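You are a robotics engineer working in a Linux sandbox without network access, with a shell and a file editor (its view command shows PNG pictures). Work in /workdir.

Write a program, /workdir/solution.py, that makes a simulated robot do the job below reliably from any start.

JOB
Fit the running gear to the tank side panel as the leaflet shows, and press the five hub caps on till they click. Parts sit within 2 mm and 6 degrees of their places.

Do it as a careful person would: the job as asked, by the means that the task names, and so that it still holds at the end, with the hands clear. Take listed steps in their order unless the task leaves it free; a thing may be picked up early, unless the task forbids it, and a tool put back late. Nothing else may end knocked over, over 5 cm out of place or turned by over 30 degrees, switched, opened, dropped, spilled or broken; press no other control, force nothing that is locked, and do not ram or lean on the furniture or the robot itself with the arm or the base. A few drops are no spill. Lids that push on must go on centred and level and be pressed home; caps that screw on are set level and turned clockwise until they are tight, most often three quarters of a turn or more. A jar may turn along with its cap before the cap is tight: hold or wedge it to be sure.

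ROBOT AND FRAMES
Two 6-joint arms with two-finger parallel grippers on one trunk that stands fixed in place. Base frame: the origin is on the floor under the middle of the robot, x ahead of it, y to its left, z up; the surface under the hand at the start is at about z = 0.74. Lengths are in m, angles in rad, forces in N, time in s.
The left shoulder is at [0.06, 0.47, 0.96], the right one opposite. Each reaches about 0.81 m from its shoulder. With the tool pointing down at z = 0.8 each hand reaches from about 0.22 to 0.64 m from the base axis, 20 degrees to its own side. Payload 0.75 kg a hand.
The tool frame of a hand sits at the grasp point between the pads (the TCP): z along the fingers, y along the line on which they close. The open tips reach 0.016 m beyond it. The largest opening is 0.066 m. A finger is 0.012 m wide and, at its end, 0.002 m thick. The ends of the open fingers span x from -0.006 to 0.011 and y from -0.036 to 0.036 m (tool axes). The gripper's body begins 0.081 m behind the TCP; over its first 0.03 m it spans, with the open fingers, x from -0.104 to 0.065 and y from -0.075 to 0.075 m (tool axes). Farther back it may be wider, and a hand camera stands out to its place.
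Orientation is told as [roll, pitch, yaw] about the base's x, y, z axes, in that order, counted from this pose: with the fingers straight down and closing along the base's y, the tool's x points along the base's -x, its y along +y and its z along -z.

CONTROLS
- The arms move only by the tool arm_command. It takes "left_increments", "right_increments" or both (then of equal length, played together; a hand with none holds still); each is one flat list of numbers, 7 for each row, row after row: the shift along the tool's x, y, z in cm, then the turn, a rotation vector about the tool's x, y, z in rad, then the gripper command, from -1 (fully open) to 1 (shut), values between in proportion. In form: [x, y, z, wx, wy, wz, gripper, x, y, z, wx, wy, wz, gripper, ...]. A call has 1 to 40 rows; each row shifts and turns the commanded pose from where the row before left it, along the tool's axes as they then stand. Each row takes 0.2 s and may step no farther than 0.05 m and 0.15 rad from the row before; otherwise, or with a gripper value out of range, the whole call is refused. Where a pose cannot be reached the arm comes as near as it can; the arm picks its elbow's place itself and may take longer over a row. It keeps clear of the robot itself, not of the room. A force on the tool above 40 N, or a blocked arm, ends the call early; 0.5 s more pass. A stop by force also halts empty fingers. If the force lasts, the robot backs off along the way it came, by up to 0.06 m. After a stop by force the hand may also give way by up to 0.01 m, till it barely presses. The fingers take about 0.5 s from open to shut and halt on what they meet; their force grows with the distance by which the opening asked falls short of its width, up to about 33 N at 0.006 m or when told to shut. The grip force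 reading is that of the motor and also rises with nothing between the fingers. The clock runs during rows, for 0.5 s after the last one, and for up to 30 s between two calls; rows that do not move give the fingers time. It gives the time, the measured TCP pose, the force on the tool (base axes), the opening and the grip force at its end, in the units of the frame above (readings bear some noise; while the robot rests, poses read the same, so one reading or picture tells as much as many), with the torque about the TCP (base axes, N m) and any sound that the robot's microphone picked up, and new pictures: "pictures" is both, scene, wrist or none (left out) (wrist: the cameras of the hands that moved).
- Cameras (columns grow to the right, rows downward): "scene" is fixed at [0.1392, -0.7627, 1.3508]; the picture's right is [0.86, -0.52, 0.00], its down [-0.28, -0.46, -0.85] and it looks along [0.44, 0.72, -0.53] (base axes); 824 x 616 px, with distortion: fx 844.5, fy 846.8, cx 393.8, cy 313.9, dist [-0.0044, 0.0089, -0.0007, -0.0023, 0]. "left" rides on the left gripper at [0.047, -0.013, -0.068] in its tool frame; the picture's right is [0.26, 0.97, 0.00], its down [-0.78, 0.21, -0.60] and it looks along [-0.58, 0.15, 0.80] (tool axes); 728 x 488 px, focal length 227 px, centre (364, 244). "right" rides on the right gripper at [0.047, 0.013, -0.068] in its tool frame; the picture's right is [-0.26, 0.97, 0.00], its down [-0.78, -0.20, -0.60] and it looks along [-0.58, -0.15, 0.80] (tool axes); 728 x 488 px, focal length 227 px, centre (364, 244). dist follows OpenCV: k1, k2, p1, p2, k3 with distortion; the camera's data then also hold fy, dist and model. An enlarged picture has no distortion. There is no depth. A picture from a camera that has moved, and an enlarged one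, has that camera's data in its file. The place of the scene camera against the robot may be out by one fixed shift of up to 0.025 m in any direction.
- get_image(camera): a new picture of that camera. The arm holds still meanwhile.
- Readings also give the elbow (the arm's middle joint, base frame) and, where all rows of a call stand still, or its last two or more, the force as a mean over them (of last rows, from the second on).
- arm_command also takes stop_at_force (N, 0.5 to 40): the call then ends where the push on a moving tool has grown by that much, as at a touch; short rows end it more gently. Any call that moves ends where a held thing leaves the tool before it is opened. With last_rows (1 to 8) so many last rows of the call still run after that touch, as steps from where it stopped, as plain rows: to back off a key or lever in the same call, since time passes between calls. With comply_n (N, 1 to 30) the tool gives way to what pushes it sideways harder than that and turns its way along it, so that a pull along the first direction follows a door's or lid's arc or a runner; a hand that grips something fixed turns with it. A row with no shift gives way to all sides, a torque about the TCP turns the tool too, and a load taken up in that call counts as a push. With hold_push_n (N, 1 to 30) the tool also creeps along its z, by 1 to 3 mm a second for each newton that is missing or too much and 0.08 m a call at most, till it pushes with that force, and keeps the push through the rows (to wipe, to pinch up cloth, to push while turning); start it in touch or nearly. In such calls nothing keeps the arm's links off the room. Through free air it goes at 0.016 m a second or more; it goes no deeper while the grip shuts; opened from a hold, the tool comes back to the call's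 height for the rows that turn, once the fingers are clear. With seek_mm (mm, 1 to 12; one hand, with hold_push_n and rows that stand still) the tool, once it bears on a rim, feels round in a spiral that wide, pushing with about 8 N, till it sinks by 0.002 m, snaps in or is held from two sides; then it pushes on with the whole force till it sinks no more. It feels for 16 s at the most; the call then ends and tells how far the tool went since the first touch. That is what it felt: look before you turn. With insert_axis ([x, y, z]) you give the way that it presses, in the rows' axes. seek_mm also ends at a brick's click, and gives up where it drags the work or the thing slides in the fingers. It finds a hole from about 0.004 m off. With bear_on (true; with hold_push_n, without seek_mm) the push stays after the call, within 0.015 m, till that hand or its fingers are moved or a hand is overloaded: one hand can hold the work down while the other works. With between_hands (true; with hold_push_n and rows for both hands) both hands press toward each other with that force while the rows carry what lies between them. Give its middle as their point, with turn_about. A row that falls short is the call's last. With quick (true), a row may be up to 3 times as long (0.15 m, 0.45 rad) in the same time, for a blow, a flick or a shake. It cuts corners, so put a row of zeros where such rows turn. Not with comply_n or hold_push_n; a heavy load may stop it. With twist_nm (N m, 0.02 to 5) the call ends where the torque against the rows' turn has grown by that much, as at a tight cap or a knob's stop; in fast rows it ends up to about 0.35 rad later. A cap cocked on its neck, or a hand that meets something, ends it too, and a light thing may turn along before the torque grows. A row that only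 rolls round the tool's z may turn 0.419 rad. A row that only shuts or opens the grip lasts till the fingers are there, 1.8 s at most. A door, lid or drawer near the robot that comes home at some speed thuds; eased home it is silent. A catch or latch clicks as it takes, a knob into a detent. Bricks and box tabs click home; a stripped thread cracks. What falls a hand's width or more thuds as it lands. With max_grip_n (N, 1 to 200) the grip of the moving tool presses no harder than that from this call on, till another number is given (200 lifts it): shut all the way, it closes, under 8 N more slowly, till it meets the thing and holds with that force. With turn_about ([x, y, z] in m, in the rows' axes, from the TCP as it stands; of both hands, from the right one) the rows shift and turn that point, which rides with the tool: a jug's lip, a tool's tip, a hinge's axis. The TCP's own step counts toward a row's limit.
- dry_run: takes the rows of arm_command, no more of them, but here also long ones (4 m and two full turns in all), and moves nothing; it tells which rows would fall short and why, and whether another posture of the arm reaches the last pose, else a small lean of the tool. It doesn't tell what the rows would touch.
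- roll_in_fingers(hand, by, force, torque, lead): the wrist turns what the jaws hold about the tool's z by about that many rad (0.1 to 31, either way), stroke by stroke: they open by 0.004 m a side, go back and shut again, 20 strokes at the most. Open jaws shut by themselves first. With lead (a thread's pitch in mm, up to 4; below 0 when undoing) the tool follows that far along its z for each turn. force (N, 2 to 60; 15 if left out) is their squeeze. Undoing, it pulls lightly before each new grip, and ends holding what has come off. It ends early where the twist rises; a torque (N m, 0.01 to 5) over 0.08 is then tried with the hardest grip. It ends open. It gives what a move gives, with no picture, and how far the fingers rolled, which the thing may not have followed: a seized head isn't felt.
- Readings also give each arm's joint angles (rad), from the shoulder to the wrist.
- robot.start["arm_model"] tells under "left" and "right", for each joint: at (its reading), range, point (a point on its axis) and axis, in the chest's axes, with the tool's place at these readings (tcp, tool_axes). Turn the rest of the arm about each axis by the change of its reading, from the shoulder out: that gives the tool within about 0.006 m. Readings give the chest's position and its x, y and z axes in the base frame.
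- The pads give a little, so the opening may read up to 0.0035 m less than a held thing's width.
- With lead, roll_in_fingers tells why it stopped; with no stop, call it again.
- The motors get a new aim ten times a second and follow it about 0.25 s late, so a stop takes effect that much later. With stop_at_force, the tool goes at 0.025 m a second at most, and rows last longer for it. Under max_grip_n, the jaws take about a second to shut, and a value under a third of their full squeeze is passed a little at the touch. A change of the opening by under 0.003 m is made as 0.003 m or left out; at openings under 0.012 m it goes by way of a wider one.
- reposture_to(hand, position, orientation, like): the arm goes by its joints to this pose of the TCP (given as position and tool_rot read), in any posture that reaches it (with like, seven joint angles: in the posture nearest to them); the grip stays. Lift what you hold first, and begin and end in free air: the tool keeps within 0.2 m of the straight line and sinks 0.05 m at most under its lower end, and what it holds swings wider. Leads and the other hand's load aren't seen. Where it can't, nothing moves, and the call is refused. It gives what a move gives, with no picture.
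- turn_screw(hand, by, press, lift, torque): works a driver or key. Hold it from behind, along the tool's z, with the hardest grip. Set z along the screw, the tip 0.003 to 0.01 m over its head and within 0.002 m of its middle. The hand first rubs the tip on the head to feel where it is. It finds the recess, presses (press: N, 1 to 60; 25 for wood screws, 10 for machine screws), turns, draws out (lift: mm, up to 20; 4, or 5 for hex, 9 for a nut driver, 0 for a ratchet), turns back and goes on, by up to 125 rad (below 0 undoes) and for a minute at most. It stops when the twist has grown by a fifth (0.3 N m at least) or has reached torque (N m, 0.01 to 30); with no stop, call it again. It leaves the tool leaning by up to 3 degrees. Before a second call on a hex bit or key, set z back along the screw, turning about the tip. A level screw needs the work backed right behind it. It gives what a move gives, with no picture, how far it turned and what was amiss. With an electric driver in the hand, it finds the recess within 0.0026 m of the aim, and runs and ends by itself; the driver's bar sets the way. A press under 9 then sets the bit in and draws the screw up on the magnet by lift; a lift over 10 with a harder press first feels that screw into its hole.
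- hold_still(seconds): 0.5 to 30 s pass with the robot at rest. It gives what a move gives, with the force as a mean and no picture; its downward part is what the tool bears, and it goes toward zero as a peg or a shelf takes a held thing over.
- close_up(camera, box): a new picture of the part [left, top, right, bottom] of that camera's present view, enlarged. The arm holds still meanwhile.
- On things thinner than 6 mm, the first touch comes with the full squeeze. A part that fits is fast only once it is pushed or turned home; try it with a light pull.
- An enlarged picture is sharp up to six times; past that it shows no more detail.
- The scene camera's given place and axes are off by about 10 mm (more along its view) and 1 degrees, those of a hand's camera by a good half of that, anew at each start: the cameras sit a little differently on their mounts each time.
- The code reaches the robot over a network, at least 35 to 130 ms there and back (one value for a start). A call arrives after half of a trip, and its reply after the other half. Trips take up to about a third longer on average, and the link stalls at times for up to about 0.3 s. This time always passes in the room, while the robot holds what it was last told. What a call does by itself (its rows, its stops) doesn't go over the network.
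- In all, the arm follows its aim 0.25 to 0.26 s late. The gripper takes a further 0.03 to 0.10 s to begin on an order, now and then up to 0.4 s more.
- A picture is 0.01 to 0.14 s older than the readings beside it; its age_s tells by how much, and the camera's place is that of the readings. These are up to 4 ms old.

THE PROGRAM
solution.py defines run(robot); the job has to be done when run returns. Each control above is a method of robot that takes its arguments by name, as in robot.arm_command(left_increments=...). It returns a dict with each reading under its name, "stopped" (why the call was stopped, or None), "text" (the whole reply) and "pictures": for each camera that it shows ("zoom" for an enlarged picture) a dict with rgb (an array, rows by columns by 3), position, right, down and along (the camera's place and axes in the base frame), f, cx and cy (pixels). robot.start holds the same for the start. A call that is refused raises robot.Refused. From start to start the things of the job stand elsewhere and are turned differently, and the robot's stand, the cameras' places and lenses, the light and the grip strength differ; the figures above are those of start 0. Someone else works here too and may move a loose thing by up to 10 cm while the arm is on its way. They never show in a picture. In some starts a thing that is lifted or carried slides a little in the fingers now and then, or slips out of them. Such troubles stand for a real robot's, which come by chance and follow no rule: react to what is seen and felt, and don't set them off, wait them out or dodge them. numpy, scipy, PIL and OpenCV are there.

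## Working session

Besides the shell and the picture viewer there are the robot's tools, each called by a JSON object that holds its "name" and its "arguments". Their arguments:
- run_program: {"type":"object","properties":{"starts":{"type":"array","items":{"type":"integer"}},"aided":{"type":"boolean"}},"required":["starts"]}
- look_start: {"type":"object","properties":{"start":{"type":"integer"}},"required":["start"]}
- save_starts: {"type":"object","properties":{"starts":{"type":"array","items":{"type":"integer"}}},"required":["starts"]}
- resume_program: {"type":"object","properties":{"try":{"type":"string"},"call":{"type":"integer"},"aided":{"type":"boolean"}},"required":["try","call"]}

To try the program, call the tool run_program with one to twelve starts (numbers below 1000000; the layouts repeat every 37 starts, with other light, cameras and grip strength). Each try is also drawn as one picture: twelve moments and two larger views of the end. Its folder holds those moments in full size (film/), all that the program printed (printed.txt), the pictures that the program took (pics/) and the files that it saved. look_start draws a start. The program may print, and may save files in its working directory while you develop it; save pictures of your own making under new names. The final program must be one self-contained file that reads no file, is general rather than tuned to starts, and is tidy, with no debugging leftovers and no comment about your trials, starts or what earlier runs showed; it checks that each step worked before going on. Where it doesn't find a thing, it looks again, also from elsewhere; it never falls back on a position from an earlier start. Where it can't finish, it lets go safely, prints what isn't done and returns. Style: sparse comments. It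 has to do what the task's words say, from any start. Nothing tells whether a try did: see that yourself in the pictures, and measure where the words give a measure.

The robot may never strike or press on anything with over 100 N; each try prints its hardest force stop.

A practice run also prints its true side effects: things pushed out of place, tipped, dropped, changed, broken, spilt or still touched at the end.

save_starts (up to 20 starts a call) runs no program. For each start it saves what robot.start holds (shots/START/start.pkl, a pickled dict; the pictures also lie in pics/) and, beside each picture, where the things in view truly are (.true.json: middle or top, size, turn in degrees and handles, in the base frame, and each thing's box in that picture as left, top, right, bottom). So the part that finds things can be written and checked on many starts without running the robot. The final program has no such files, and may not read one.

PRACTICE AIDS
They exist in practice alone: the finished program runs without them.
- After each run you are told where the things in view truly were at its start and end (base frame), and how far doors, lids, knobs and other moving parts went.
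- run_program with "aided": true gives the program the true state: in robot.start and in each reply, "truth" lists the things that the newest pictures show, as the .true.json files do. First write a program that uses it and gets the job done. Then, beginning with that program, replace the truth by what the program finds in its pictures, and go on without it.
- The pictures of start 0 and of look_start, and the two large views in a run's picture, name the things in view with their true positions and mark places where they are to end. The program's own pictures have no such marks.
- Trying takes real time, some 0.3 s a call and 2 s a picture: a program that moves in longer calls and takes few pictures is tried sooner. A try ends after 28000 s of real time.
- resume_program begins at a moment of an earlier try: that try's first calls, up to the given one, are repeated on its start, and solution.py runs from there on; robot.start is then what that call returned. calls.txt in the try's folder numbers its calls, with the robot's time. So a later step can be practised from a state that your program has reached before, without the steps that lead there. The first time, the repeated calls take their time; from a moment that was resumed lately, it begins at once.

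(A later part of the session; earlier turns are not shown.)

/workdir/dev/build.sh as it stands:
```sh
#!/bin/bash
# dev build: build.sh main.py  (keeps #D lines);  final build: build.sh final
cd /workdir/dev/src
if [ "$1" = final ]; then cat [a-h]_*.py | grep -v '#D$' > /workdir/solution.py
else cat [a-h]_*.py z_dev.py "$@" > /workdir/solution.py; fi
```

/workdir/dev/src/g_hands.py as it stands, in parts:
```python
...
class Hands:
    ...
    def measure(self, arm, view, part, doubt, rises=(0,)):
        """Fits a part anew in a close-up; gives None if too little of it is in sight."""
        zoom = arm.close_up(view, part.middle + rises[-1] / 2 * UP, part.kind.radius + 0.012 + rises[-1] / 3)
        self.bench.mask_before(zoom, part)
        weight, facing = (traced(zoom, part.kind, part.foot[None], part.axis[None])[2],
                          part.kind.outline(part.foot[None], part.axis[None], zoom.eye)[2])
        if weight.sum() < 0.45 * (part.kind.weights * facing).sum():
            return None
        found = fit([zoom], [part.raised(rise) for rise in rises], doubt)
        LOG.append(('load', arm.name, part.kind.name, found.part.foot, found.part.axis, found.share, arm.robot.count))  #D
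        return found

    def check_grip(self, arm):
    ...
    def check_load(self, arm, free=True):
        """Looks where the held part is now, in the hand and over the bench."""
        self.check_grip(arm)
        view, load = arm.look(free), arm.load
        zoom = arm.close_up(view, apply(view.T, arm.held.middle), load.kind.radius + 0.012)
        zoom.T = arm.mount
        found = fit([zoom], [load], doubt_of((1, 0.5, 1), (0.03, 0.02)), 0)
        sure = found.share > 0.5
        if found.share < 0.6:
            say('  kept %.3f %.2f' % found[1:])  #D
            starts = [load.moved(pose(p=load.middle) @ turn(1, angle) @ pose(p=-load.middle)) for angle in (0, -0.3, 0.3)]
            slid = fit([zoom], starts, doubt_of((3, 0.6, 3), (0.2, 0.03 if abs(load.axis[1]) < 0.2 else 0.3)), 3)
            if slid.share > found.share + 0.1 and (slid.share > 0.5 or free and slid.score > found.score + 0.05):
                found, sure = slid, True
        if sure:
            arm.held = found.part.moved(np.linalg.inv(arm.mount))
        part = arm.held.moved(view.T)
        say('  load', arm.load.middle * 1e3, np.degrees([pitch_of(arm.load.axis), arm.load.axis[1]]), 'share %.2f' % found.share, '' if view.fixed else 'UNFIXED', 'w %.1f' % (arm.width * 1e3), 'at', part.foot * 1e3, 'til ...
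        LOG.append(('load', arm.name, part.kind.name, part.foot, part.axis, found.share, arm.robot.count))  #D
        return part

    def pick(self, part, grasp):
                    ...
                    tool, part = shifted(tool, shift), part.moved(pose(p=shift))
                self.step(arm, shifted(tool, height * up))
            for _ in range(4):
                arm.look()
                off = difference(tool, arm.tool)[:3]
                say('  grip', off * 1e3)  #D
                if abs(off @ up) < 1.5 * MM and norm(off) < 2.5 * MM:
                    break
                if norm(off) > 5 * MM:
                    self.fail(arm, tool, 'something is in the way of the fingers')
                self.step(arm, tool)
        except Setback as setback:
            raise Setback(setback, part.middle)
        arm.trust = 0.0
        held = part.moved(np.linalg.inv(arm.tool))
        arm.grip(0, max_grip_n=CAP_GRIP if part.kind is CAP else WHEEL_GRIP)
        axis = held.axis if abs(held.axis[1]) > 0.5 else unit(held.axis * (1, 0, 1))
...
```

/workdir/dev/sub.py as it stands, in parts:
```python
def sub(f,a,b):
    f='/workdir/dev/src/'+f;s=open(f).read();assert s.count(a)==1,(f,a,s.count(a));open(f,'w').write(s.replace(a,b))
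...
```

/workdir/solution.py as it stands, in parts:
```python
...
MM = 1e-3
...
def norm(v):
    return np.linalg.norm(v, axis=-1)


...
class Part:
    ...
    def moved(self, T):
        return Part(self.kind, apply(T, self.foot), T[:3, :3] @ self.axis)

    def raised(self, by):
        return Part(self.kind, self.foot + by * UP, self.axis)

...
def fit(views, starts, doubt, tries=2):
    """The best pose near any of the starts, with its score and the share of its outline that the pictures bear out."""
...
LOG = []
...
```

```bash
cd /workdir/dev; cat src/h_job.py src/z_dev.py src/x_main.py src/x_drop.py ev.py sub.py
```

```text
# ---------------------------------------------------------------- the job

# in the robot's frame, as for the left arm: place, lean, azimuth
LOOKOUTS = [((0.38, 0.28, 0.96), 0, 0), ((0.42, 0.36, 0.94), -0.1, 0.45), ((0.36, 0.14, 0.95), 0.1, -0.3),
            ((0.36, 0.02, 0.98), 0.2, -0.2), ((0.40, 0.50, 0.97), 0, 0.5), ((0.42, 0.20, 1.0), -0.2, 0)]
SURVEY = [(-0.1, 0.34), (0.1, 0.34), (0.12, 0.11), (-0.1, 0.11), (-0.1, -0.11), (0.12, -0.11), (0.1, -0.34), (-0.1, -0.34)]
CLOSER_SURVEY = [(x, y) for i, y in enumerate(np.linspace(0.42, -0.42, 7)) for x in (-0.15, 0.02, 0.15)[::(-1) ** i]]


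class Job:
    def __init__(self, robot):
        self.bench = Bench()
        self.hands = Hands(robot, self.bench)
        self.hints, self.examined, self.amiss, self.snags = [], [], [], 0

    def find_bearings(self, arm):
        """Finds the board, and moves the arm's origin to its middle."""
        views = []
        for lookout in LOOKOUTS * 2:
            self.hands.travel(arm, arm.outward(*lookout))
            views += [view for view in [arm.look()] if view.fixed]
            middle = find_board(views) if len(views) >= 3 else None
            if middle is not None:
                return arm.move_origin(middle)
        raise Defeat('the board cannot be found')

    def survey(self, points, distance):
        views = [self.hands.look_at(np.r_[point, 0], distance)[1] for point in points]
        return [view for view in views if view and view.fixed]

    def find_pins(self, frame):
        """Measures the pins one by one; gives the panel's pose that suits them, if enough of them agree."""
        self.bench.place_panel(frame)
        marks, pairs = self.bench.landmarks(), []
        for group in (marks[:2], marks[2:5], marks[5:]):
            arm, view = self.hands.look_at(np.mean([mark.middle for mark in group], 0), 0.15)
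            for mark in group if view and view.fixed else []:
                doubt, least = ((6, 6, 0.5), 0.3) if mark in self.bench.mounted else ((3, 3, 0.05), 0.45)
                found = self.hands.measure(arm, view, mark, doubt_of(doubt, 0.001))
                if found: say('  pin', found.part.foot * 1e3, '%.2f' % found.share)  #D
                if found and found.share > least:
                    pairs.append((mark.foot[:2] @ (1, 1j), found.part.foot[:2] @ (1, 1j)))
        while len(pairs) >= 4:
            model, seen = np.array(pairs).T
            angle = np.angle(np.vdot(model - model.mean(), seen - seen.mean()))
            shift = seen.mean() - np.exp(1j * angle) * model.mean()
            errors = np.abs(np.exp(1j * angle) * model + shift - seen)
            say('  errors', errors * 1e3)  #D
            if errors.max() < (0.9 if self.bench.mounted else 0.7) * MM:
                return shifted(turn(2, angle), (shift.real, shift.imag, 0)) @ frame
            del pairs[errors.argmax()]
        return None

    def get_acquainted(self):
        """Finds the board, the leaflet, the panel and the loose parts."""
        for arm in self.hands.arms:
            self.find_bearings(arm)
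        self.bench.leaflet = pose(p=(BOARD_HALF[0] + 0.015, 0, 0)), 0.5
        views = []
        for points, distance in (SURVEY, 0.22), (CLOSER_SURVEY[4:-4:2], 0.19), (CLOSER_SURVEY[5:-4:2], 0.19):
            views += self.survey(points, distance)
            leaflet, panel = find_leaflet(views), find_panel(views)
            if leaflet is not None and panel is not None:
                self.bench.leaflet = leaflet, LEAFLET_HALF + 0.015
                panel = self.find_pins(panel)
                if panel is not None:
                    break
        else:
            raise Defeat('the panel cannot be found')
        self.bench.place_panel(panel)
        say('panel', panel[:3, 3] * 1e3, [pin.foot[:2] * 1e3 for pin in self.bench.pins[::6]])  #D
        for view in views:
            self.notice(view)
        self.take_stock(self.open_seats())

    def check_panel(self):
        """Finds the panel anew, in case it has been shifted."""
        self.snags, known = 0, self.bench.panel
        panel = self.find_pins(known)
        if panel is None:
            rough = find_panel(self.survey([known[:2, 3] + (0, y) for y in (0.16, 0, -0.16)], 0.22))
            panel = None if rough is None else self.find_pins(rough)
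        say('panel moved', None if panel is None else difference(known, panel) * 1e3)  #D
        self.bench.place_panel(known if panel is None else panel)

    def open_seats(self, kind=None):
        return [seat for seat in self.bench.seats if seat not in self.bench.mounted and kind in (None, seat.kind)]

    def stock(self, kind):
        return [part for part in self.bench.loose if part.kind is kind]

    def notice(self, view, search='plain'):
        """Notes the spots in a view where there seem to be parts that are not known yet.

        The search is a plain one, or covers the panel too, or is for wheels on their rims.
        """
        self.bench.mask_known(view, plate=search != 'panel')
        if search == 'rims':
            spots = [pair for pair in spot_parts(view, RIM_MARKINGS, 0.6) if abs(pair[1].foot[0]) < BOARD_HALF[0] + 0.025]
        else:
            spots = spot_parts(view, MARKINGS, 0.3)
        spots = [(score * (0.8 + 0.2 * unit(view.eye - spot.middle)[2]), spot) for score, spot in spots
                 if not any(overlap(spot, part, 6 * MM) for part in self.bench.loose)]
        self.hints += spots
        return spots

    def examine(self, spot, search, missing):
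        """Takes a close look at a spot, from two sides if need be, and adds what lies there to the loose parts."""
        self.examined.append(spot)
        zooms = []
        for _ in range(3):
            arm, view = self.hands.look_at(spot.middle, 0.145, zooms)
            near = [pair for pair in self.notice(view, search) if overlap(pair[1], spot, 0.012)] if view else []
            if not (near or view and zooms):
                say('nothing at', spot.kind.name, spot.foot * 1e3)  #D
                return
            spot = max(near, key=lambda pair: pair[0], default=(0, spot))[1]
            zooms.append(self.bench.mask_before(arm.close_up(view, spot.middle, spot.kind.radius + 0.016), spot))
            if spot.kind in (CAP, ON_RIM) and len(zooms) == 1:
                continue
            found = identify_on_rim(zooms[-2:], spot, missing - {CAP}) if spot.kind is ON_RIM else identify(zooms[-2:], spot)
            say('examined', found.part.kind.name, found.part.middle * 1e3, found.part.axis, '%.2f' % found.share, '#', arm.robot.count)  #D
            LOG.append(('load', arm.name, found.part.kind.name, found.part.foot, found.part.axis, found.share, arm.robot.count))  #D
            if found.share > (0.68 if len(zooms) == 1 else 0.5 if spot.kind is ON_RIM else 0.55):
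                return self.bench.loose.append(at_rest(found.part))
            if found.share < 0.3 and len(zooms) == 2:
                return

    def missing(self, seats):
        return {seat.kind for seat in seats if len(self.stock(seat.kind)) < sum(other.kind is seat.kind for other in seats)}

    def follow_hints(self, seats, search, least, last):
        """Examines the spots that score enough, best and nearest first, while parts are missing."""
        while missing := self.missing(seats):
            worth = dict.fromkeys(GREEN_WHEELS if missing.intersection(GREEN_WHEELS) else (), 0.8) | dict.fromkeys(missing, 1)
            worth = {ON_RIM: missing != {CAP}} if search == 'rims' else worth
            hints = [(score * worth.get(spot.kind, 0), spot) for score, spot in self.hints
                     if not any(overlap(spot, other, 6 * MM) for other in self.bench.loose + self.examined)]
            hints = [(score - 0.25 * norm(spot.foot - last), spot) for score, spot in hints if score > least]
            if not hints:
                break
            spot = max(hints, key=lambda pair: pair[0])[1]
            last = spot.foot
            self.examine(spot, search, missing)

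    def take_stock(self, seats, near=None):
        """Looks about till there is a loose part for each of the seats, starting where one was last seen."""
        # where to look, from how far, the kind of search, and the least score that is then worth a close look
        rounds = [([], 0, 'plain', 0.7)]
        if near is not None:
            here = [near[:2]]
            around = [near[:2] + 0.09 * np.array(way) for way in ((1, 0), (0, 1), (-1, 0), (0, -1))]
            rounds += [(here, 0.2, 'plain', 0.6), (around, 0.18, 'plain', 0.6), (here + around, 0.18, 'rims', 0.65),
                       (SURVEY, 0.22, 'plain', 0.55), (here, 0.15, 'panel', 0.45)]
        rounds += [([], 0, 'plain', 0.5), (SURVEY, 0.22, 'rims', 0.6), (CLOSER_SURVEY, 0.17, 'panel', 0.35)]
        start = np.zeros(3) if near is None else near
        for points, distance, search, least in rounds:
            for point in points:
                if self.missing(seats) - ({CAP} if search == 'rims' else set()):
                    for view in self.survey([point], distance):
                        self.notice(view, search)
                    self.follow_hints(seats, search, 0.75, start)
            self.follow_hints(seats, search, least, start)
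            if not self.missing(seats):
                return
            self.examined.clear()
            self.hints = [pair for pair in self.hints if pair[0] < least]

    def part_for(self, seat, near=None):
        """The parts of a kind go to their seats in the order in which they lie along the board."""
        parts = sorted(self.stock(seat.kind), key=lambda part: part.middle[1])
        seats = sorted(self.open_seats(seat.kind), key=lambda other: other.foot[1])
        if len(parts) == len(seats) and near is None:
            return parts[seats.index(seat)]
        return min(parts, key=lambda part: norm(part.middle - (seat.foot if near is None else near)), default=None)

    def put_aside(self, arm, plan):
        part = self.hands.set_down(arm, plan.relay(arm)[1])
        self.hints, self.examined = [(1.0, Part(part.kind, part.middle * (1, 1, 0)))], []
        return part.middle

    def recover(self, setback):
        say('SETBACK', setback, setback.place)  #D
        self.snags += isinstance(setback, Snag)
        for arm in self.hands.arms:
            if not arm.held and arm.opening == 0:
                arm.grip(0.03)
            self.hands.rise(arm)
        if setback.place is not None:
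            self.hints, self.examined = [], []
        return setback.place

    def early_grasp(self, seat):
        """The plan and grasp that bring forward a part which would be harder to get at behind the mounted wheels."""
        bench, arms, loose = self.bench, self.hands.arms, list(self.bench.loose)
        for earlier in bench.seats[:bench.seats.index(seat)]:
            bench.loose = [part for part in bench.loose if part is not self.part_for(earlier)]
            bench.mounted.append(earlier)
        part, plan = self.part_for(seat), None
        later = Plan(bench, arms, part, seat).grasp().cost if part and part.middle[0] > bench.panel[0, 3] else 0
        bench.loose = loose
        if later > 7:
            plan = Plan(bench, arms, part, seat)
            plan.insist_on_relay()
        bench.mounted = []
        grasp = plan and plan.grasp()
        if grasp: say('early?', part.kind.name, part.middle * 1e3, '%.1f %.1f' % (later, grasp.cost))  #D
        return (plan, grasp) if grasp and grasp.cost < later + (2 if later > 12 else -1) else (None, None)

    def fetch_early(self, seat):
        near = None
        for _ in range(5):
            try:
                near = self.let_go(near)
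                if near is not None:
                    self.take_stock(self.open_seats(seat.kind), near)
                plan, grasp = self.early_grasp(seat)
                if plan is None:
                    return
                self.hands.pick(plan.part, grasp)
                near = self.put_aside(grasp.arm, plan)
            except Setback as setback:
                near = self.recover(setback)

    def find_on_pin(self, seat, arm, looks):
        """The part that is on a seat or somewhere above it on its pin; the first look is from where the arm is, if one is given."""
        views, rises = [], np.arange(0, self.bench.pin_under(seat).top[2] - seat.foot[2] + MM, 5 * MM)
        for _ in range(looks):
            arm, view = (arm, arm.look()) if arm and not views else self.hands.look_at(seat.middle, 0.14, views)
            views += [view] if view else []
            for doubt, heights in ((doubt_of(1, 0.03), (0,)), (doubt_of(2.5, 0.08), rises)) if view else ():
                found = self.hands.measure(arm, view, seat, doubt, heights)
                if found: say('  SEATED', seat.kind.name, (found.part.foot - seat.foot) * 1e3, 'tilt %.1f' % np.degrees(found.part.tilt), '%.2f' % found.share, '#', arm.robot.count)  #D
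                if found and found.share > 0.62:
                    return found.part
        return None

    def settle(self, seat, arm=None, clicked=False):
        """Sees to it that a part that was let go over its seat sits right; tells whether it is on its pin at all."""
        for pushes in range(4):
            part = self.find_on_pin(seat, arm, 1 if clicked else 3)
            if part is None:
                return clicked
            if norm((part.foot - seat.foot)[:2]) > 1.4 * MM:
                self.check_panel()
            off = part.foot - seat.foot
            if norm(off[:2]) > 4 * MM:
                return clicked
            leeway = 1.6 if seat.kind is not CAP else 1.1 if clicked or pushes else -np.inf
            if off[2] < leeway * MM and part.tilt < 0.1:
                return True
            if pushes < 3:
                arm, clicked = None, self.hands.push_home(part, seat)
        self.amiss.append(seat)
        return True

    def deliver(self, arm, plan):
        """Mounts the held part, or else sets it down; gives the place where it then lies loose."""
        for _ in range(4):
            cost, tool, slide = plan.mount(arm)
            as_planned = cost < plan.onward[arm][pitch_index(pitch_of(arm.load.axis))] + 1.5
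            if self.snags > 1 or not (as_planned or cost < plan.relay(arm)[0]):
                break
            say('mount', plan.seat.kind.name, plan.seat.foot * 1e3, 'cost %.1f' % cost, slide, arm.solve(tool))  #D
            try:
                clicked = self.hands.mount(arm, tool, plan.seat, slide)
            except Setback as setback:
                if not arm.held:
                    raise
                self.recover(setback)
                continue
            if self.settle(plan.seat, arm, clicked):
                return None
            raise Snag('the part has come off its pin', plan.seat.middle)
        return self.put_aside(arm, plan)

    def carry_out(self, seat):
        near = None
        for _ in range(10):
            try:
                near = self.let_go(near)
                if self.snags:
                    self.check_panel()
                if near is not None and norm((near - seat.foot)[:2]) < 0.03 and self.settle(seat):
                    break
                if near is not None or not self.stock(seat.kind):
                    self.take_stock(self.open_seats(seat.kind), near)
                part = self.part_for(seat, near)
                plan = part and Plan(self.bench, self.hands.arms, part, seat)
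                grasp = plan and plan.grasp()
                if not (grasp and grasp.arm):
                    return
                self.hands.pick(part, grasp)
                near = self.deliver(grasp.arm, plan)
                if near is None:
                    break
            except Setback as setback:
                near = self.recover(setback)
        else:
            return
        self.bench.mounted.append(seat)

    def let_go(self, near=None):
        """Sets down whatever a hand still holds; gives the place of that part, or else the one given."""
        for arm in self.hands.arms:
            if arm.held:
                near = self.put_aside(arm, Plan(self.bench, self.hands.arms, arm.held, self.open_seats(arm.held.kind)[0]))
        return near

    def withdraw(self):
        """Leaves both hands empty and out of the way."""
        self.hands.deadline = np.inf
        for _ in range(3):
            try:
                self.let_go()
                for arm in self.hands.arms:
                    self.hands.park(arm)
                return
            except Setback as setback:
                self.recover(setback)

    def work(self):
        self.get_acquainted()
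        for seat in self.bench.seats:
            self.fetch_early(seat)
        for _ in range(2):
            for seat in self.open_seats():
                if not any(overlap(other, seat) and other.foot[2] < seat.foot[2] for other in self.open_seats() + self.amiss):
                    self.carry_out(seat)
        for seat in list(self.bench.mounted):  #D
            if seat.kind is CAP: self.find_on_pin(seat, None, 1)  #D


def run(robot):
    job = Job(robot)
    try:
        job.work()
    except (Setback, Defeat) as reason:
        print('Giving up:', reason)
    job.withdraw()
    undone = [seat.kind.name for seat in job.open_seats() + job.amiss] if job.bench.seats else ['everything']
    print('Not fitted: ' + ', '.join(undone) if undone else 'All parts are fitted and the caps are pressed home.')
import pickle, time
LOG = []
_out = open('log.txt', 'w')
np.set_printoptions(suppress=True, linewidth=200, precision=2)
def say(*a):
    print(*a, file=_out, flush=True)
class Tap:
    """dev only: counts calls and keeps the replies without pictures"""
    def __init__(s, robot):
        s.r = robot; s.start = robot.start; s.Refused = robot.Refused; s.count = 0; s.calls = []; s.truth = robot.start.get('truth')
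    def __getattr__(s, name):
        def call(**kw):
            r = getattr(s.r, name)(**kw)
            s.count += 1
            keep = dict(r); keep['pictures'] = {k: {a: b for a, b in v.items() if a != 'rgb'} for k, v in (r.get('pictures') or {}).items()}
            s.calls.append((name, kw, keep))
            if r.get('truth'): s.truth = r['truth']
            return r
        return call
    def dump(s):
        st = dict(s.start); st['pictures'] = {k: {a: b for a, b in v.items() if a != 'rgb'} for k, v in st['pictures'].items()}
        pickle.dump(dict(log=LOG, calls=s.calls, start=st), open('log.pkl', 'wb'))
_run = run
def run(robot):
    robot = Tap(robot); t0 = time.process_time()
    try: _run(robot)
    except Exception:
        import traceback; say('CRASH', traceback.format_exc()); raise
    finally:
        say('calls', robot.count, 'time', robot.calls[-1][2].get('time_s'), 'cpu %.0f' % (time.process_time() - t0)); robot.dump()
_move = Hands.move
_drops = []
def move(self, arm, tool):
    if not _drops: _drops.append(np.random.default_rng(int(abs(arm.robot.start['pictures']['scene']['f']) * 1e3)))
    rng = _drops[0]
    if arm.held and arm.synced and len(_drops) < 4 and rng.random() < 0.22:
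        _drops.append(1)
        path = self.bench.route(arm, arm.solve(tool))
        arm.follow(path[:rng.integers(1, len(path) + 1)], trust=0.3)
        say('INJECTED drop', arm.held.kind.name, arm.load.moved(arm.tool).middle * 1e3, '#', arm.robot.count)
        arm.grip(opening_for(arm.held.kind, 0.004)); arm.grip(0); arm.restart(arm.reading, False)
        self.check_grip(arm)
    return _move(self, arm, tool)
Hands.move = move
PATIENCE = 2500
# ev.py RUN [pattern]: summary of the logs of a run_program call
import sys,glob,re,pickle,numpy as np
for r in sorted(glob.glob('/workdir/runs/%s_*'%sys.argv[1]),key=lambda r:int(r.split('start')[-1])):
    L=open(r+'/log.txt').read().split('\n');n=int(r.split('start')[-1])
    c=lambda p:sum(bool(re.search(p,l)) for l in L)
    print('== %d (layout %d)'%(n,n%37),L[-2] if len(L)>1 else '','| picks',c('^pick'),'setdown',c('^set down'),'nothing',c('^nothing'),'over',c(' over '),'snap',c('heard snap'),'unfixed',c('UNFIXED'),'|',open(r+'/printed.txt').read().strip()[-200:])
    for l in L:
        if re.search(sys.argv[2] if len(sys.argv)>2 else 'SETBACK|STOPPED|early|heard [^s]',l):print('    ',l[:190])
def sub(f,a,b):
    f='/workdir/dev/src/'+f;s=open(f).read();assert s.count(a)==1,(f,a,s.count(a));open(f,'w').write(s.replace(a,b))
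def between(f,a,b,new):
    """replaces from the start of a up to (not including) b; b None = end of file"""
    f='/workdir/dev/src/'+f;s=open(f).read();assert s.count(a)==1,(f,a,s.count(a));i=s.index(a);j=len(s) if b is None else s.index(b,i+1);open(f,'w').write(s[:i]+new+s[j:])
```

```bash
cd /workdir/dev; rm -rf src_bak2; cp -r src src_bak2; cat > /tmp/e1.py <<'EOF'
import sys; sys.path.insert(0,'/workdir/dev')
from sub import *
sub('g_hands.py', "if norm(off) > 5 * MM:", "if norm(off) > 6.5 * MM:")
sub('g_hands.py', """        found = fit([zoom], [part.raised(rise) for rise in rises], doubt)
        LOG.append(('load', arm.name, part.kind.name, found.part.foot, found.part.axis, found.share, arm.robot.count))  #D
        return found
""", """        return fit([zoom], [part.raised(rise) for rise in rises], doubt)
""")
sub('g_hands.py', "        part = arm.held.moved(view.T)\n", "        part = arm.held.moved(view.T)  #D\n")
sub('g_hands.py', """        LOG.append(('load', arm.name, part.kind.name, part.foot, part.axis, found.share, arm.robot.count))  #D
        return part
""", """        LOG.append(('load', arm.name, part.kind.name, part.foot, part.axis, found.share, arm.robot.count))  #D
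        return arm.held.moved(view.T)
""")
EOF
python3 /tmp/e1.py; ./build.sh final; python3 lint.py; python3 -m pyflakes ../solution.py 2>&1 | head; wc ../solution.py; awk 'length>140' ../solution.py | wc -l; grep -n "say(\|LOG\|truth\|open(" ../solution.py
```

```text
undefined self top
once: []
lines 1809 longest 139
python3.13: No module named pyflakes
 1809 11215 88922 ../solution.py
0
```

{"name": "run_program", "arguments": {"starts": [150,151,152,153,154,155,156,157,158,159,160,161]}}

```text
start 150: the program ran to its end; ended at 727 s after 608 calls; force stops 0; side effects: none; picture: runs/033_start150/film.png
truly, at the start (base frame, m): rubber-tyred road wheel middle [0.428, -0.243, 0.759], turned 28.0 degrees; steel-rimmed road wheel middle [0.613, 0.296, 0.759], turned 65.0 degrees; steel-rimmed road wheel middle [0.465, -0.33, 0.759], turned -168.0 degrees; steel-rimmed road wheel middle [0.368, 0.022, 0.759], turned 168.0 degrees; rubber-tyred road wheel middle [0.323, 0.112, 0.756], turned 83.0 degrees; final drive cover middle [0.519, 0.38, 0.753], turned -170.0 degrees; drive wheel middle [0.326, -0.14, 0.756], turned 166.0 degrees; small idler wheel middle [0.548, -0.344, 0.758], turned -105.0 degrees; hub cap middle [0.484, 0.209, 0.754], turned -85.0 degrees; hub cap middle [0.496, 0.011, 0.754], turned -88.0 degrees; hub cap middle [0.488, -0.032, 0.754], turned 61.0 degrees; hub cap middle [0.388, 0.222, 0.754], turned 117.0 degrees; hub cap middle [0.464, 0.164, 0.754], turned -162.0 degrees; wheels project board middle [0.485, 0.0, 0.746], turned -90.0 degrees; tank side panel middle [0.557, 0.0, 0.766], turned -90.0 degrees
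truly, at the end (base frame, m): rubber-tyred road wheel middle [0.542, -0.113, 0.768], turned 68.0 degrees; steel-rimmed road wheel middle [0.541, 0.061, 0.768], turned 20.0 degrees; steel-rimmed road wheel middle [0.542, -0.057, 0.768], turned -167.0 degrees; steel-rimmed road wheel middle [0.541, 0.007, 0.768], turned -158.0 degrees; rubber-tyred road wheel middle [0.542, 0.116, 0.768], turned -169.0 degrees; drive wheel middle [0.565, 0.167, 0.772], turned -144.0 degrees; small idler wheel middle [0.566, -0.169, 0.769], turned -91.0 degrees; hub cap middle [0.541, 0.062, 0.786], turned -95.0 degrees; hub cap middle [0.541, -0.056, 0.786], turned -85.0 degrees; hub cap middle [0.542, -0.112, 0.786], turned 46.0 degrees; hub cap middle [0.541, 0.116, 0.786], turned 118.0 degrees; hub cap middle [0.541, 0.008, 0.786], turned 145.0 degrees
All parts are fitted and the caps are pressed home.

start 151: the program ran to its end; ended at 847 s after 680 calls; force stops 0; side effects: none; picture: runs/033_start151/film.png
truly, at the start (base frame, m): rubber-tyred road wheel middle [0.466, -0.382, 0.759], turned -159.0 degrees; steel-rimmed road wheel middle [0.578, 0.042, 0.759], turned 94.0 degrees; steel-rimmed road wheel middle [0.42, -0.31, 0.759], turned -90.0 degrees; steel-rimmed road wheel middle [0.541, 0.313, 0.759], turned -116.0 degrees; rubber-tyred road wheel middle [0.556, 0.195, 0.759], turned 114.0 degrees; final drive cover middle [0.396, 0.097, 0.753], turned -65.0 degrees; drive wheel middle [0.333, -0.284, 0.758], turned 90.0 degrees; small idler wheel middle [0.386, -0.5, 0.75], turned -102.0 degrees; hub cap middle [0.41, -0.19, 0.754], turned -175.0 degrees; hub cap middle [0.435, -0.154, 0.754], turned -144.0 degrees; hub cap middle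 [0.273, -0.148, 0.746], turned -153.0 degrees; hub cap middle [0.451, -0.255, 0.754], turned -170.0 degrees; hub cap middle [0.566, -0.027, 0.754], turned 41.0 degrees; wheels project board middle [0.435, -0.05, 0.746], turned -90.0 degrees; tank side panel middle [0.508, -0.05, 0.766], turned -90.0 degrees
truly, at the end (base frame, m): rubber-tyred road wheel middle [0.491, -0.162, 0.768], turned -95.0 degrees; steel-rimmed road wheel middle [0.491, -0.042, 0.768], turned 54.0 degrees; steel-rimmed road wheel middle [0.492, -0.106, 0.768], turned -47.0 degrees; steel-rimmed road wheel middle [0.491, 0.012, 0.768], turned -125.0 degrees; rubber-tyred road wheel middle [0.491, 0.066, 0.768], turned 75.0 degrees; final drive cover middle [0.515, 0.118, 0.757], turned -54.0 degrees; drive wheel middle [0.515, 0.118, 0.772], turned 126.0 degrees; small idler wheel middle [0.516, -0.218, 0.769], turned -72.0 degrees; hub cap middle [0.491, -0.106, 0.786], turned -171.0 degrees; hub cap middle [0.491, -0.042, 0.786], turned -137.0 degrees; hub cap middle [0.491, 0.012, 0.786], turned 86.0 degrees; hub cap middle [0.491, -0.162, 0.786], turned -160.0 degrees; hub cap middle [0.491, 0.066, 0.786], turned 54.0 degrees
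All parts are fitted and the caps are pressed home.

start 152: the program ran to its end; ended at 1117 s after 682 calls; force stops 0; side effects: none; picture: runs/033_start152/film.png
truly, at the start (base frame, m): rubber-tyred road wheel middle [0.396, -0.4, 0.759], turned 167.0 degrees; steel-rimmed road wheel middle [0.408, -0.064, 0.759], turned 135.0 degrees; steel-rimmed road wheel middle [0.401, -0.495, 0.751], turned -88.0 degrees; steel-rimmed road wheel middle [0.476, 0.357, 0.757], turned -134.0 degrees; rubber-tyred road wheel middle [0.441, 0.23, 0.759], turned -178.0 degrees; final drive cover middle [0.345, 0.228, 0.753], turned 162.0 degrees; drive wheel middle [0.31, -0.163, 0.758], turned 68.0 degrees; small idler wheel middle [0.537, -0.458, 0.755], turned 114.0 degrees; hub cap middle [0.288, 0.102, 0.754], turned 21.0 degrees; hub cap middle [0.577, -0.014, 0.754], turned -4.0 degrees; hub cap middle [0.327, 0.095, 0.754], turned -21.0 degrees; hub cap middle [0.275, -0.08, 0.746], turned -122.0 degrees; hub cap middle [0.573, 0.026, 0.754], turned -35.0 degrees; wheels project board middle [0.435, -0.05, 0.746], turned -90.0 degrees; tank side panel middle [0.507, -0.05, 0.766], turned -90.0 degrees; wheels leaflet middle [0.741, -0.128, 0.873], turned -101.0 degrees
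truly, at the end (base frame, m): rubber-tyred road wheel middle [0.491, -0.162, 0.768], turned -128.0 degrees; steel-rimmed road wheel middle [0.491, -0.042, 0.768], turned 154.0 degrees; steel-rimmed road wheel middle [0.491, -0.106, 0.768], turned -14.0 degrees; steel-rimmed road wheel middle [0.491, 0.012, 0.768], turned 92.0 degrees; rubber-tyred road wheel middle [0.491, 0.066, 0.768], turned 144.0 degrees; small idler wheel middle [0.516, -0.218, 0.769], turned -139.0 degrees; hub cap middle [0.491, -0.106, 0.786], turned 20.0 degrees; hub cap middle [0.491, 0.012, 0.786], turned -27.0 degrees; hub cap middle [0.491, -0.162, 0.786], turned -82.0 degrees; hub cap middle [0.491, -0.042, 0.786], turned -36.0 degrees
All parts are fitted and the caps are pressed home.

start 153: the program ran to its end; ended at 896 s after 684 calls; force stops 0; side effects: none; picture: runs/033_start153/film.png
truly, at the start (base frame, m): rubber-tyred road wheel middle [0.43, -0.504, 0.751], turned 161.0 degrees; steel-rimmed road wheel middle [0.378, -0.002, 0.759], turned 123.0 degrees; steel-rimmed road wheel middle [0.551, -0.403, 0.759], turned 144.0 degrees; steel-rimmed road wheel middle [0.316, 0.117, 0.759], turned 54.0 degrees; rubber-tyred road wheel middle [0.506, 0.328, 0.759], turned 43.0 degrees; final drive cover middle [0.574, 0.209, 0.753], turned -3.0 degrees; drive wheel middle [0.446, -0.133, 0.758], turned -80.0 degrees; small idler wheel middle [0.464, -0.296, 0.758], turned -38.0 degrees; hub cap middle [0.593, -0.1, 0.749], turned 122.0 degrees; hub cap middle [0.463, 0.174, 0.754], turned 84.0 degrees; hub cap middle [0.347, 0.246, 0.754], turned -32.0 degrees; hub cap middle [0.429, -0.077, 0.754], turned -171.0 degrees; hub cap middle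 [0.609, -0.162, 0.746], turned -171.0 degrees; wheels project board middle [0.435, -0.05, 0.746], turned -90.0 degrees; tank side panel middle [0.507, -0.05, 0.766], turned -90.0 degrees
truly, at the end (base frame, m): rubber-tyred road wheel middle [0.491, -0.162, 0.768], turned -120.0 degrees; steel-rimmed road wheel middle [0.492, -0.042, 0.768], turned 126.0 degrees; steel-rimmed road wheel middle [0.491, -0.106, 0.768], turned -165.0 degrees; steel-rimmed road wheel middle [0.491, 0.012, 0.768], turned 45.0 degrees; rubber-tyred road wheel middle [0.491, 0.066, 0.768], turned -11.0 degrees; drive wheel middle [0.515, 0.118, 0.772], turned -129.0 degrees; small idler wheel middle [0.517, -0.218, 0.769], turned -7.0 degrees; hub cap middle [0.491, -0.106, 0.786], turned -132.0 degrees; hub cap middle [0.491, 0.012, 0.786], turned 76.0 degrees; hub cap middle [0.491, 0.066, 0.786], turned -37.0 degrees; hub cap middle [0.491, -0.042, 0.786], turned -177.0 degrees; hub cap middle [0.491, -0.162, 0.786], turned -92.0 degrees
All parts are fitted and the caps are pressed home.

start 154: the program ran to its end; ended at 852 s after 684 calls; force stops 0; side effects: none; picture: runs/033_start154/film.png
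truly, at the start (base frame, m): rubber-tyred road wheel middle [0.656, -0.205, 0.759], turned -13.0 degrees; steel-rimmed road wheel middle [0.49, 0.127, 0.759], turned -108.0 degrees; steel-rimmed road wheel middle [0.476, -0.265, 0.759], turned -115.0 degrees; steel-rimmed road wheel middle [0.393, 0.342, 0.759], turned -99.0 degrees; rubber-tyred road wheel middle [0.651, 0.432, 0.759], turned 175.0 degrees; final drive cover middle [0.501, 0.437, 0.753], turned -19.0 degrees; drive wheel middle [0.387, -0.051, 0.758], turned -160.0 degrees; small idler wheel middle [0.605, -0.12, 0.758], turned -83.0 degrees; hub cap middle [0.676, 0.369, 0.754], turned 33.0 degrees; hub cap middle [0.557, 0.376, 0.754], turned 110.0 degrees; hub cap middle [0.464, 0.053, 0.754], turned 139.0 degrees; hub cap middle [0.546, 0.011, 0.754], turned 52.0 degrees; hub cap middle [0.427, 0.078, 0.754], turned 164.0 degrees; wheels project board middle [0.535, 0.1, 0.746], turned -90.0 degrees; tank side panel middle [0.607, 0.1, 0.766], turned -90.0 degrees
truly, at the end (base frame, m): rubber-tyred road wheel middle [0.592, -0.012, 0.768], turned 16.0 degrees; steel-rimmed road wheel middle [0.592, 0.108, 0.768], turned -132.0 degrees; steel-rimmed road wheel middle [0.592, 0.044, 0.768], turned -102.0 degrees; steel-rimmed road wheel middle [0.592, 0.162, 0.768], turned 23.0 degrees; rubber-tyred road wheel middle [0.592, 0.216, 0.768], turned 111.0 degrees; drive wheel middle [0.615, 0.268, 0.772], turned -121.0 degrees; small idler wheel middle [0.617, -0.068, 0.769], turned -110.0 degrees; hub cap middle [0.592, 0.162, 0.786], turned 9.0 degrees; hub cap middle [0.592, 0.216, 0.786], turned 91.0 degrees; hub cap middle [0.592, 0.044, 0.786], turned -178.0 degrees; hub cap middle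 [0.592, -0.012, 0.786], turned 58.0 degrees; hub cap middle [0.592, 0.108, 0.786], turned -145.0 degrees
All parts are fitted and the caps are pressed home.

start 155: the program ran to its end; ended at 808 s after 646 calls; force stops 0; side effects: none; picture: runs/033_start155/film.png
truly, at the start (base frame, m): rubber-tyred road wheel middle [0.413, -0.284, 0.759], turned -7.0 degrees; steel-rimmed road wheel middle [0.436, 0.155, 0.759], turned 12.0 degrees; steel-rimmed road wheel middle [0.405, -0.368, 0.759], turned -66.0 degrees; steel-rimmed road wheel middle [0.598, 0.268, 0.756], turned -3.0 degrees; rubber-tyred road wheel middle [0.331, 0.01, 0.759], turned -136.0 degrees; final drive cover middle [0.513, 0.406, 0.751], turned 33.0 degrees; drive wheel middle [0.573, -0.17, 0.758], turned -30.0 degrees; small idler wheel middle [0.518, -0.251, 0.758], turned 62.0 degrees; hub cap middle [0.346, -0.083, 0.754], turned -146.0 degrees; hub cap middle [0.39, 0.317, 0.754], turned 156.0 degrees; hub cap middle [0.457, -0.002, 0.754], turned 116.0 degrees; hub cap middle [0.38, -0.145, 0.754], turned -96.0 degrees; hub cap middle [0.418, 0.094, 0.754], turned 1.0 degrees; wheels project board middle [0.435, 0.0, 0.746], turned -90.0 degrees; tank side panel middle [0.507, 0.0, 0.766], turned -90.0 degrees; wheels leaflet middle [0.728, -0.096, 0.873], turned -93.0 degrees
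truly, at the end (base frame, m): rubber-tyred road wheel middle [0.492, -0.112, 0.768], turned 32.0 degrees; steel-rimmed road wheel middle [0.491, 0.008, 0.768], turned 38.0 degrees; steel-rimmed road wheel middle [0.491, -0.056, 0.768], turned 67.0 degrees; steel-rimmed road wheel middle [0.491, 0.062, 0.768], turned -74.0 degrees; rubber-tyred road wheel middle [0.491, 0.117, 0.768], turned -146.0 degrees; final drive cover middle [0.515, 0.169, 0.757], turned -82.0 degrees; drive wheel middle [0.514, 0.168, 0.772], turned 24.0 degrees; small idler wheel middle [0.516, -0.168, 0.769], turned 78.0 degrees; hub cap middle [0.491, -0.056, 0.786], turned -153.0 degrees; hub cap middle [0.491, 0.116, 0.786], turned 147.0 degrees; hub cap middle [0.491, 0.008, 0.786], turned 131.0 degrees; hub cap middle [0.492, -0.112, 0.786], turned -98.0 degrees; hub cap middle [0.491, 0.062, 0.786], turned 6.0 degrees
All parts are fitted and the caps are pressed home.

start 156: the program ran to its end; ended at 926 s after 684 calls; force stops 0; side effects: none; picture: runs/033_start156/film.png
truly, at the start (base frame, m): rubber-tyred road wheel middle [0.491, -0.4, 0.751], turned -19.0 degrees; steel-rimmed road wheel middle [0.489, 0.167, 0.759], turned -81.0 degrees; steel-rimmed road wheel middle [0.54, -0.2, 0.759], turned -133.0 degrees; steel-rimmed road wheel middle [0.426, 0.34, 0.759], turned -109.0 degrees; rubber-tyred road wheel middle [0.318, 0.232, 0.756], turned -154.0 degrees; final drive cover middle [0.618, 0.219, 0.753], turned -80.0 degrees; drive wheel middle [0.459, -0.031, 0.758], turned 49.0 degrees; small idler wheel middle [0.489, -0.281, 0.758], turned -35.0 degrees; hub cap middle [0.306, -0.158, 0.746], turned 26.0 degrees; hub cap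 middle [0.535, 0.311, 0.754], turned -89.0 degrees; hub cap middle [0.401, 0.139, 0.754], turned -100.0 degrees; hub cap middle [0.611, 0.027, 0.754], turned 122.0 degrees; hub cap middle [0.612, 0.071, 0.754], turned -19.0 degrees; wheels project board middle [0.485, 0.05, 0.746], turned -90.0 degrees; tank side panel middle [0.557, 0.05, 0.766], turned -90.0 degrees; wheels leaflet middle [0.776, 0.176, 0.873], turned -93.0 degrees
truly, at the end (base frame, m): rubber-tyred road wheel middle [0.541, -0.062, 0.768], turned -23.0 degrees; steel-rimmed road wheel middle [0.541, 0.058, 0.768], turned -117.0 degrees; steel-rimmed road wheel middle [0.541, -0.006, 0.768], turned -53.0 degrees; steel-rimmed road wheel middle [0.541, 0.112, 0.768], turned 135.0 degrees; rubber-tyred road wheel middle [0.541, 0.166, 0.768], turned 101.0 degrees; drive wheel middle [0.565, 0.218, 0.772], turned 74.0 degrees; small idler wheel middle [0.565, -0.118, 0.769], turned -8.0 degrees; hub cap middle [0.541, -0.062, 0.786], turned -135.0 degrees; hub cap middle [0.541, 0.166, 0.786], turned -98.0 degrees; hub cap middle [0.541, 0.112, 0.786], turned -98.0 degrees; hub cap middle [0.541, -0.006, 0.786], turned 87.0 degrees; hub cap middle [0.541, 0.058, 0.786], turned -38.0 degrees
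All parts are fitted and the caps are pressed home.

start 157: the program ran to its end; ended at 1136 s after 876 calls; force stops 0; side effects: none; picture: runs/033_start157/film.png
truly, at the start (base frame, m): rubber-tyred road wheel middle [0.497, -0.456, 0.758], turned -97.0 degrees; steel-rimmed road wheel middle [0.431, 0.159, 0.759], turned -51.0 degrees; steel-rimmed road wheel middle [0.5, -0.288, 0.759], turned 10.0 degrees; steel-rimmed road wheel middle [0.495, 0.252, 0.759], turned -46.0 degrees; rubber-tyred road wheel middle [0.681, 0.252, 0.759], turned 89.0 degrees; final drive cover middle [0.546, 0.334, 0.753], turned 167.0 degrees; drive wheel middle [0.418, -0.229, 0.758], turned 144.0 degrees; small idler wheel middle [0.663, -0.283, 0.758], turned 42.0 degrees; hub cap middle [0.522, -0.114, 0.754], turned 135.0 degrees; hub cap middle [0.407, -0.034, 0.754], turned -22.0 degrees; hub cap middle [0.546, 0.04, 0.754], turned -59.0 degrees; hub cap middle [0.674, -0.121, 0.754], turned -159.0 degrees; hub cap middle [0.522, -0.015, 0.754], turned -60.0 degrees; wheels project board middle [0.535, -0.05, 0.746], turned -90.0 degrees; tank side panel middle [0.608, -0.05, 0.766], turned -90.0 degrees
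truly, at the end (base frame, m): rubber-tyred road wheel middle [0.591, -0.162, 0.768], turned 41.0 degrees; steel-rimmed road wheel middle [0.591, -0.042, 0.768], turned -29.0 degrees; steel-rimmed road wheel middle [0.591, -0.106, 0.768], turned 111.0 degrees; steel-rimmed road wheel middle [0.591, 0.012, 0.768], turned -156.0 degrees; rubber-tyred road wheel middle [0.591, 0.066, 0.768], turned 118.0 degrees; final drive cover middle [0.615, 0.118, 0.757], turned 107.0 degrees; drive wheel middle [0.615, 0.118, 0.772], turned -174.0 degrees; small idler wheel middle [0.616, -0.218, 0.769], turned 46.0 degrees; hub cap middle [0.591, -0.106, 0.786], turned 131.0 degrees; hub cap middle [0.591, -0.042, 0.786], turned 6.0 degrees; hub cap middle [0.591, 0.066, 0.786], turned -74.0 degrees; hub cap middle [0.591, -0.162, 0.786], turned -77.0 degrees; hub cap middle [0.591, 0.012, 0.786], turned -50.0 degrees
All parts are fitted and the caps are pressed home.

start 158: the program ran to its end; ended at 853 s after 697 calls; force stops 0; side effects: none; picture: runs/033_start158/film.png
truly, at the start (base frame, m): rubber-tyred road wheel middle [0.561, -0.349, 0.759], turned 165.0 degrees; steel-rimmed road wheel middle [0.492, 0.338, 0.759], turned 160.0 degrees; steel-rimmed road wheel middle [0.648, -0.348, 0.756], turned -113.0 degrees; steel-rimmed road wheel middle [0.423, 0.195, 0.759], turned 25.0 degrees; rubber-tyred road wheel middle [0.629, 0.023, 0.759], turned 86.0 degrees; final drive cover middle [0.326, 0.051, 0.75], turned -31.0 degrees; drive wheel middle [0.462, -0.158, 0.758], turned 4.0 degrees; small idler wheel middle [0.462, -0.405, 0.758], turned -146.0 degrees; hub cap middle [0.426, 0.135, 0.754], turned 48.0 degrees; hub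 cap middle [0.417, 0.041, 0.754], turned 94.0 degrees; hub cap middle [0.35, -0.051, 0.754], turned -144.0 degrees; hub cap middle [0.323, -0.188, 0.746], turned -6.0 degrees; hub cap middle [0.468, -0.234, 0.754], turned -151.0 degrees; wheels project board middle [0.485, -0.05, 0.746], turned -90.0 degrees; tank side panel middle [0.557, -0.05, 0.766], turned -90.0 degrees
truly, at the end (base frame, m): rubber-tyred road wheel middle [0.541, -0.163, 0.768], turned -148.0 degrees; steel-rimmed road wheel middle [0.541, 0.012, 0.768], turned 46.0 degrees; steel-rimmed road wheel middle [0.541, -0.107, 0.768], turned -76.0 degrees; steel-rimmed road wheel middle [0.541, -0.043, 0.768], turned -94.0 degrees; rubber-tyred road wheel middle [0.541, 0.066, 0.768], turned 121.0 degrees; final drive cover middle [0.565, 0.118, 0.757], turned 121.0 degrees; drive wheel middle [0.565, 0.118, 0.772], turned 30.0 degrees; small idler wheel middle [0.566, -0.219, 0.769], turned -126.0 degrees; hub cap middle [0.541, 0.066, 0.786], turned 50.0 degrees; hub cap middle [0.541, 0.012, 0.786], turned 64.0 degrees; hub cap middle [0.541, -0.042, 0.786], turned 160.0 degrees; hub cap middle [0.541, -0.106, 0.786], turned 35.0 degrees; hub cap middle [0.541, -0.162, 0.786], turned -144.0 degrees
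All parts are fitted and the caps are pressed home.

start 159: the program ran to its end; ended at 785 s after 660 calls; force stops 0; side effects: none; picture: runs/033_start159/film.png
truly, at the start (base frame, m): rubber-tyred road wheel middle [0.492, -0.336, 0.759], turned -15.0 degrees; steel-rimmed road wheel middle [0.668, 0.33, 0.759], turned -37.0 degrees; steel-rimmed road wheel middle [0.494, -0.252, 0.759], turned -164.0 degrees; steel-rimmed road wheel middle [0.381, 0.173, 0.758], turned -115.0 degrees; rubber-tyred road wheel middle [0.408, 0.264, 0.759], turned 112.0 degrees; final drive cover middle [0.553, 0.287, 0.753], turned 76.0 degrees; drive wheel middle [0.482, 0.118, 0.758], turned 25.0 degrees; small idler wheel middle [0.627, -0.222, 0.758], turned -13.0 degrees; hub cap middle [0.534, 0.11, 0.754], turned -104.0 degrees; hub cap middle [0.513, 0.01, 0.754], turned 155.0 degrees; hub cap middle [0.584, 0.343, 0.754], turned 117.0 degrees; hub cap middle [0.664, -0.14, 0.754], turned -41.0 degrees; hub cap middle [0.52, 0.18, 0.754], turned -89.0 degrees; wheels project board middle [0.535, 0.05, 0.746], turned -90.0 degrees; tank side panel middle [0.607, 0.05, 0.766], turned -90.0 degrees
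truly, at the end (base frame, m): rubber-tyred road wheel middle [0.591, -0.062, 0.768], turned 166.0 degrees; steel-rimmed road wheel middle [0.591, 0.112, 0.768], turned -96.0 degrees; steel-rimmed road wheel middle [0.591, -0.006, 0.768], turned 133.0 degrees; steel-rimmed road wheel middle [0.591, 0.058, 0.768], turned 19.0 degrees; rubber-tyred road wheel middle [0.591, 0.166, 0.768], turned 73.0 degrees; final drive cover middle [0.614, 0.218, 0.757], turned 72.0 degrees; drive wheel middle [0.614, 0.218, 0.772], turned 44.0 degrees; small idler wheel middle [0.616, -0.118, 0.769], turned -10.0 degrees; hub cap middle [0.591, 0.058, 0.786], turned -70.0 degrees; hub cap middle [0.591, -0.006, 0.786], turned 179.0 degrees; hub cap middle [0.591, 0.166, 0.786], turned 95.0 degrees; hub cap middle [0.591, -0.062, 0.786], turned -52.0 degrees; hub cap middle [0.591, 0.112, 0.786], turned -94.0 degrees
All parts are fitted and the caps are pressed home.

start 160: the program ran to its end; ended at 840 s after 648 calls; force stops 0; side effects: none; picture: runs/033_start160/film.png
truly, at the start (base frame, m): rubber-tyred road wheel middle [0.562, -0.365, 0.759], turned -171.0 degrees; steel-rimmed road wheel middle [0.433, 0.364, 0.756], turned 116.0 degrees; steel-rimmed road wheel middle [0.403, -0.416, 0.759], turned -1.0 degrees; steel-rimmed road wheel middle [0.358, 0.271, 0.759], turned -40.0 degrees; rubber-tyred road wheel middle [0.552, 0.235, 0.759], turned 164.0 degrees; final drive cover middle [0.601, 0.352, 0.749], turned -91.0 degrees; drive wheel middle [0.438, 0.049, 0.758], turned 12.0 degrees; small idler wheel middle [0.492, -0.433, 0.758], turned -147.0 degrees; hub cap middle [0.453, -0.124, 0.754], turned -51.0 degrees; hub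 cap middle [0.357, 0.205, 0.754], turned 20.0 degrees; hub cap middle [0.501, -0.27, 0.754], turned -35.0 degrees; hub cap middle [0.286, -0.276, 0.754], turned 90.0 degrees; hub cap middle [0.601, 0.087, 0.748], turned -76.0 degrees; wheels project board middle [0.435, -0.05, 0.746], turned -90.0 degrees; tank side panel middle [0.507, -0.05, 0.766], turned -90.0 degrees
truly, at the end (base frame, m): rubber-tyred road wheel middle [0.491, -0.163, 0.768], turned -127.0 degrees; steel-rimmed road wheel middle [0.491, 0.011, 0.768], turned -45.0 degrees; steel-rimmed road wheel middle [0.492, -0.107, 0.768], turned 68.0 degrees; steel-rimmed road wheel middle [0.491, -0.043, 0.768], turned 101.0 degrees; rubber-tyred road wheel middle [0.491, 0.065, 0.768], turned 122.0 degrees; final drive cover middle [0.515, 0.117, 0.757], turned -135.0 degrees; drive wheel middle [0.515, 0.118, 0.772], turned 24.0 degrees; small idler wheel middle [0.516, -0.218, 0.769], turned -125.0 degrees; hub cap middle [0.491, 0.012, 0.786], turned 7.0 degrees; hub cap middle [0.491, 0.066, 0.786], turned 17.0 degrees; hub cap middle [0.491, -0.106, 0.786], turned -66.0 degrees; hub cap middle [0.491, -0.162, 0.786], turned 84.0 degrees; hub cap middle [0.491, -0.042, 0.786], turned 0.0 degrees
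All parts are fitted and the caps are pressed home.

start 161: the program ran to its end; ended at 850 s after 675 calls; force stops 0; side effects: none; picture: runs/033_start161/film.png
truly, at the start (base frame, m): rubber-tyred road wheel middle [0.561, -0.263, 0.759], turned -41.0 degrees; steel-rimmed road wheel middle [0.577, 0.271, 0.759], turned -113.0 degrees; steel-rimmed road wheel middle [0.452, -0.201, 0.759], turned -136.0 degrees; steel-rimmed road wheel middle [0.368, 0.272, 0.759], turned 95.0 degrees; rubber-tyred road wheel middle [0.412, 0.44, 0.759], turned 83.0 degrees; final drive cover middle [0.477, 0.319, 0.753], turned -91.0 degrees; drive wheel middle [0.425, 0.133, 0.758], turned 51.0 degrees; small idler wheel middle [0.452, -0.388, 0.75], turned -162.0 degrees; hub cap middle [0.298, -0.047, 0.754], turned -73.0 degrees; hub cap middle [0.384, 0.367, 0.754], turned -3.0 degrees; hub cap middle [0.319, 0.118, 0.754], turned -70.0 degrees; hub cap middle [0.342, -0.249, 0.754], turned 73.0 degrees; hub cap middle [0.457, 0.056, 0.754], turned -173.0 degrees; wheels project board middle [0.435, 0.05, 0.746], turned -90.0 degrees; tank side panel middle [0.507, 0.05, 0.766], turned -90.0 degrees; wheels leaflet middle [0.744, -0.003, 0.873], turned -88.0 degrees
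truly, at the end (base frame, m): rubber-tyred road wheel middle [0.491, -0.063, 0.768], turned 16.0 degrees; steel-rimmed road wheel middle [0.491, 0.058, 0.768], turned -149.0 degrees; steel-rimmed road wheel middle [0.491, -0.006, 0.768], turned -145.0 degrees; steel-rimmed road wheel middle [0.491, 0.112, 0.768], turned 47.0 degrees; rubber-tyred road wheel middle [0.491, 0.166, 0.768], turned 13.0 degrees; drive wheel middle [0.515, 0.218, 0.772], turned 65.0 degrees; small idler wheel middle [0.516, -0.118, 0.769], turned -131.0 degrees; hub cap middle [0.491, -0.006, 0.786], turned -58.0 degrees; hub cap middle [0.491, 0.166, 0.786], turned -21.0 degrees; hub cap middle [0.491, 0.112, 0.786], turned -55.0 degrees; hub cap middle [0.491, -0.062, 0.786], turned 74.0 degrees; hub cap middle [0.491, 0.058, 0.786], turned 144.0 degrees; duster middle [0.531, -0.612, 0.756], its own corners [[0.473, -0.676, 0.741], [0.433, -0.604, 0.743], [0.617, -0.594, 0.741], [0.597, -0.681, 0.741]], 27% lying open
All parts are fitted and the caps are pressed home.
```

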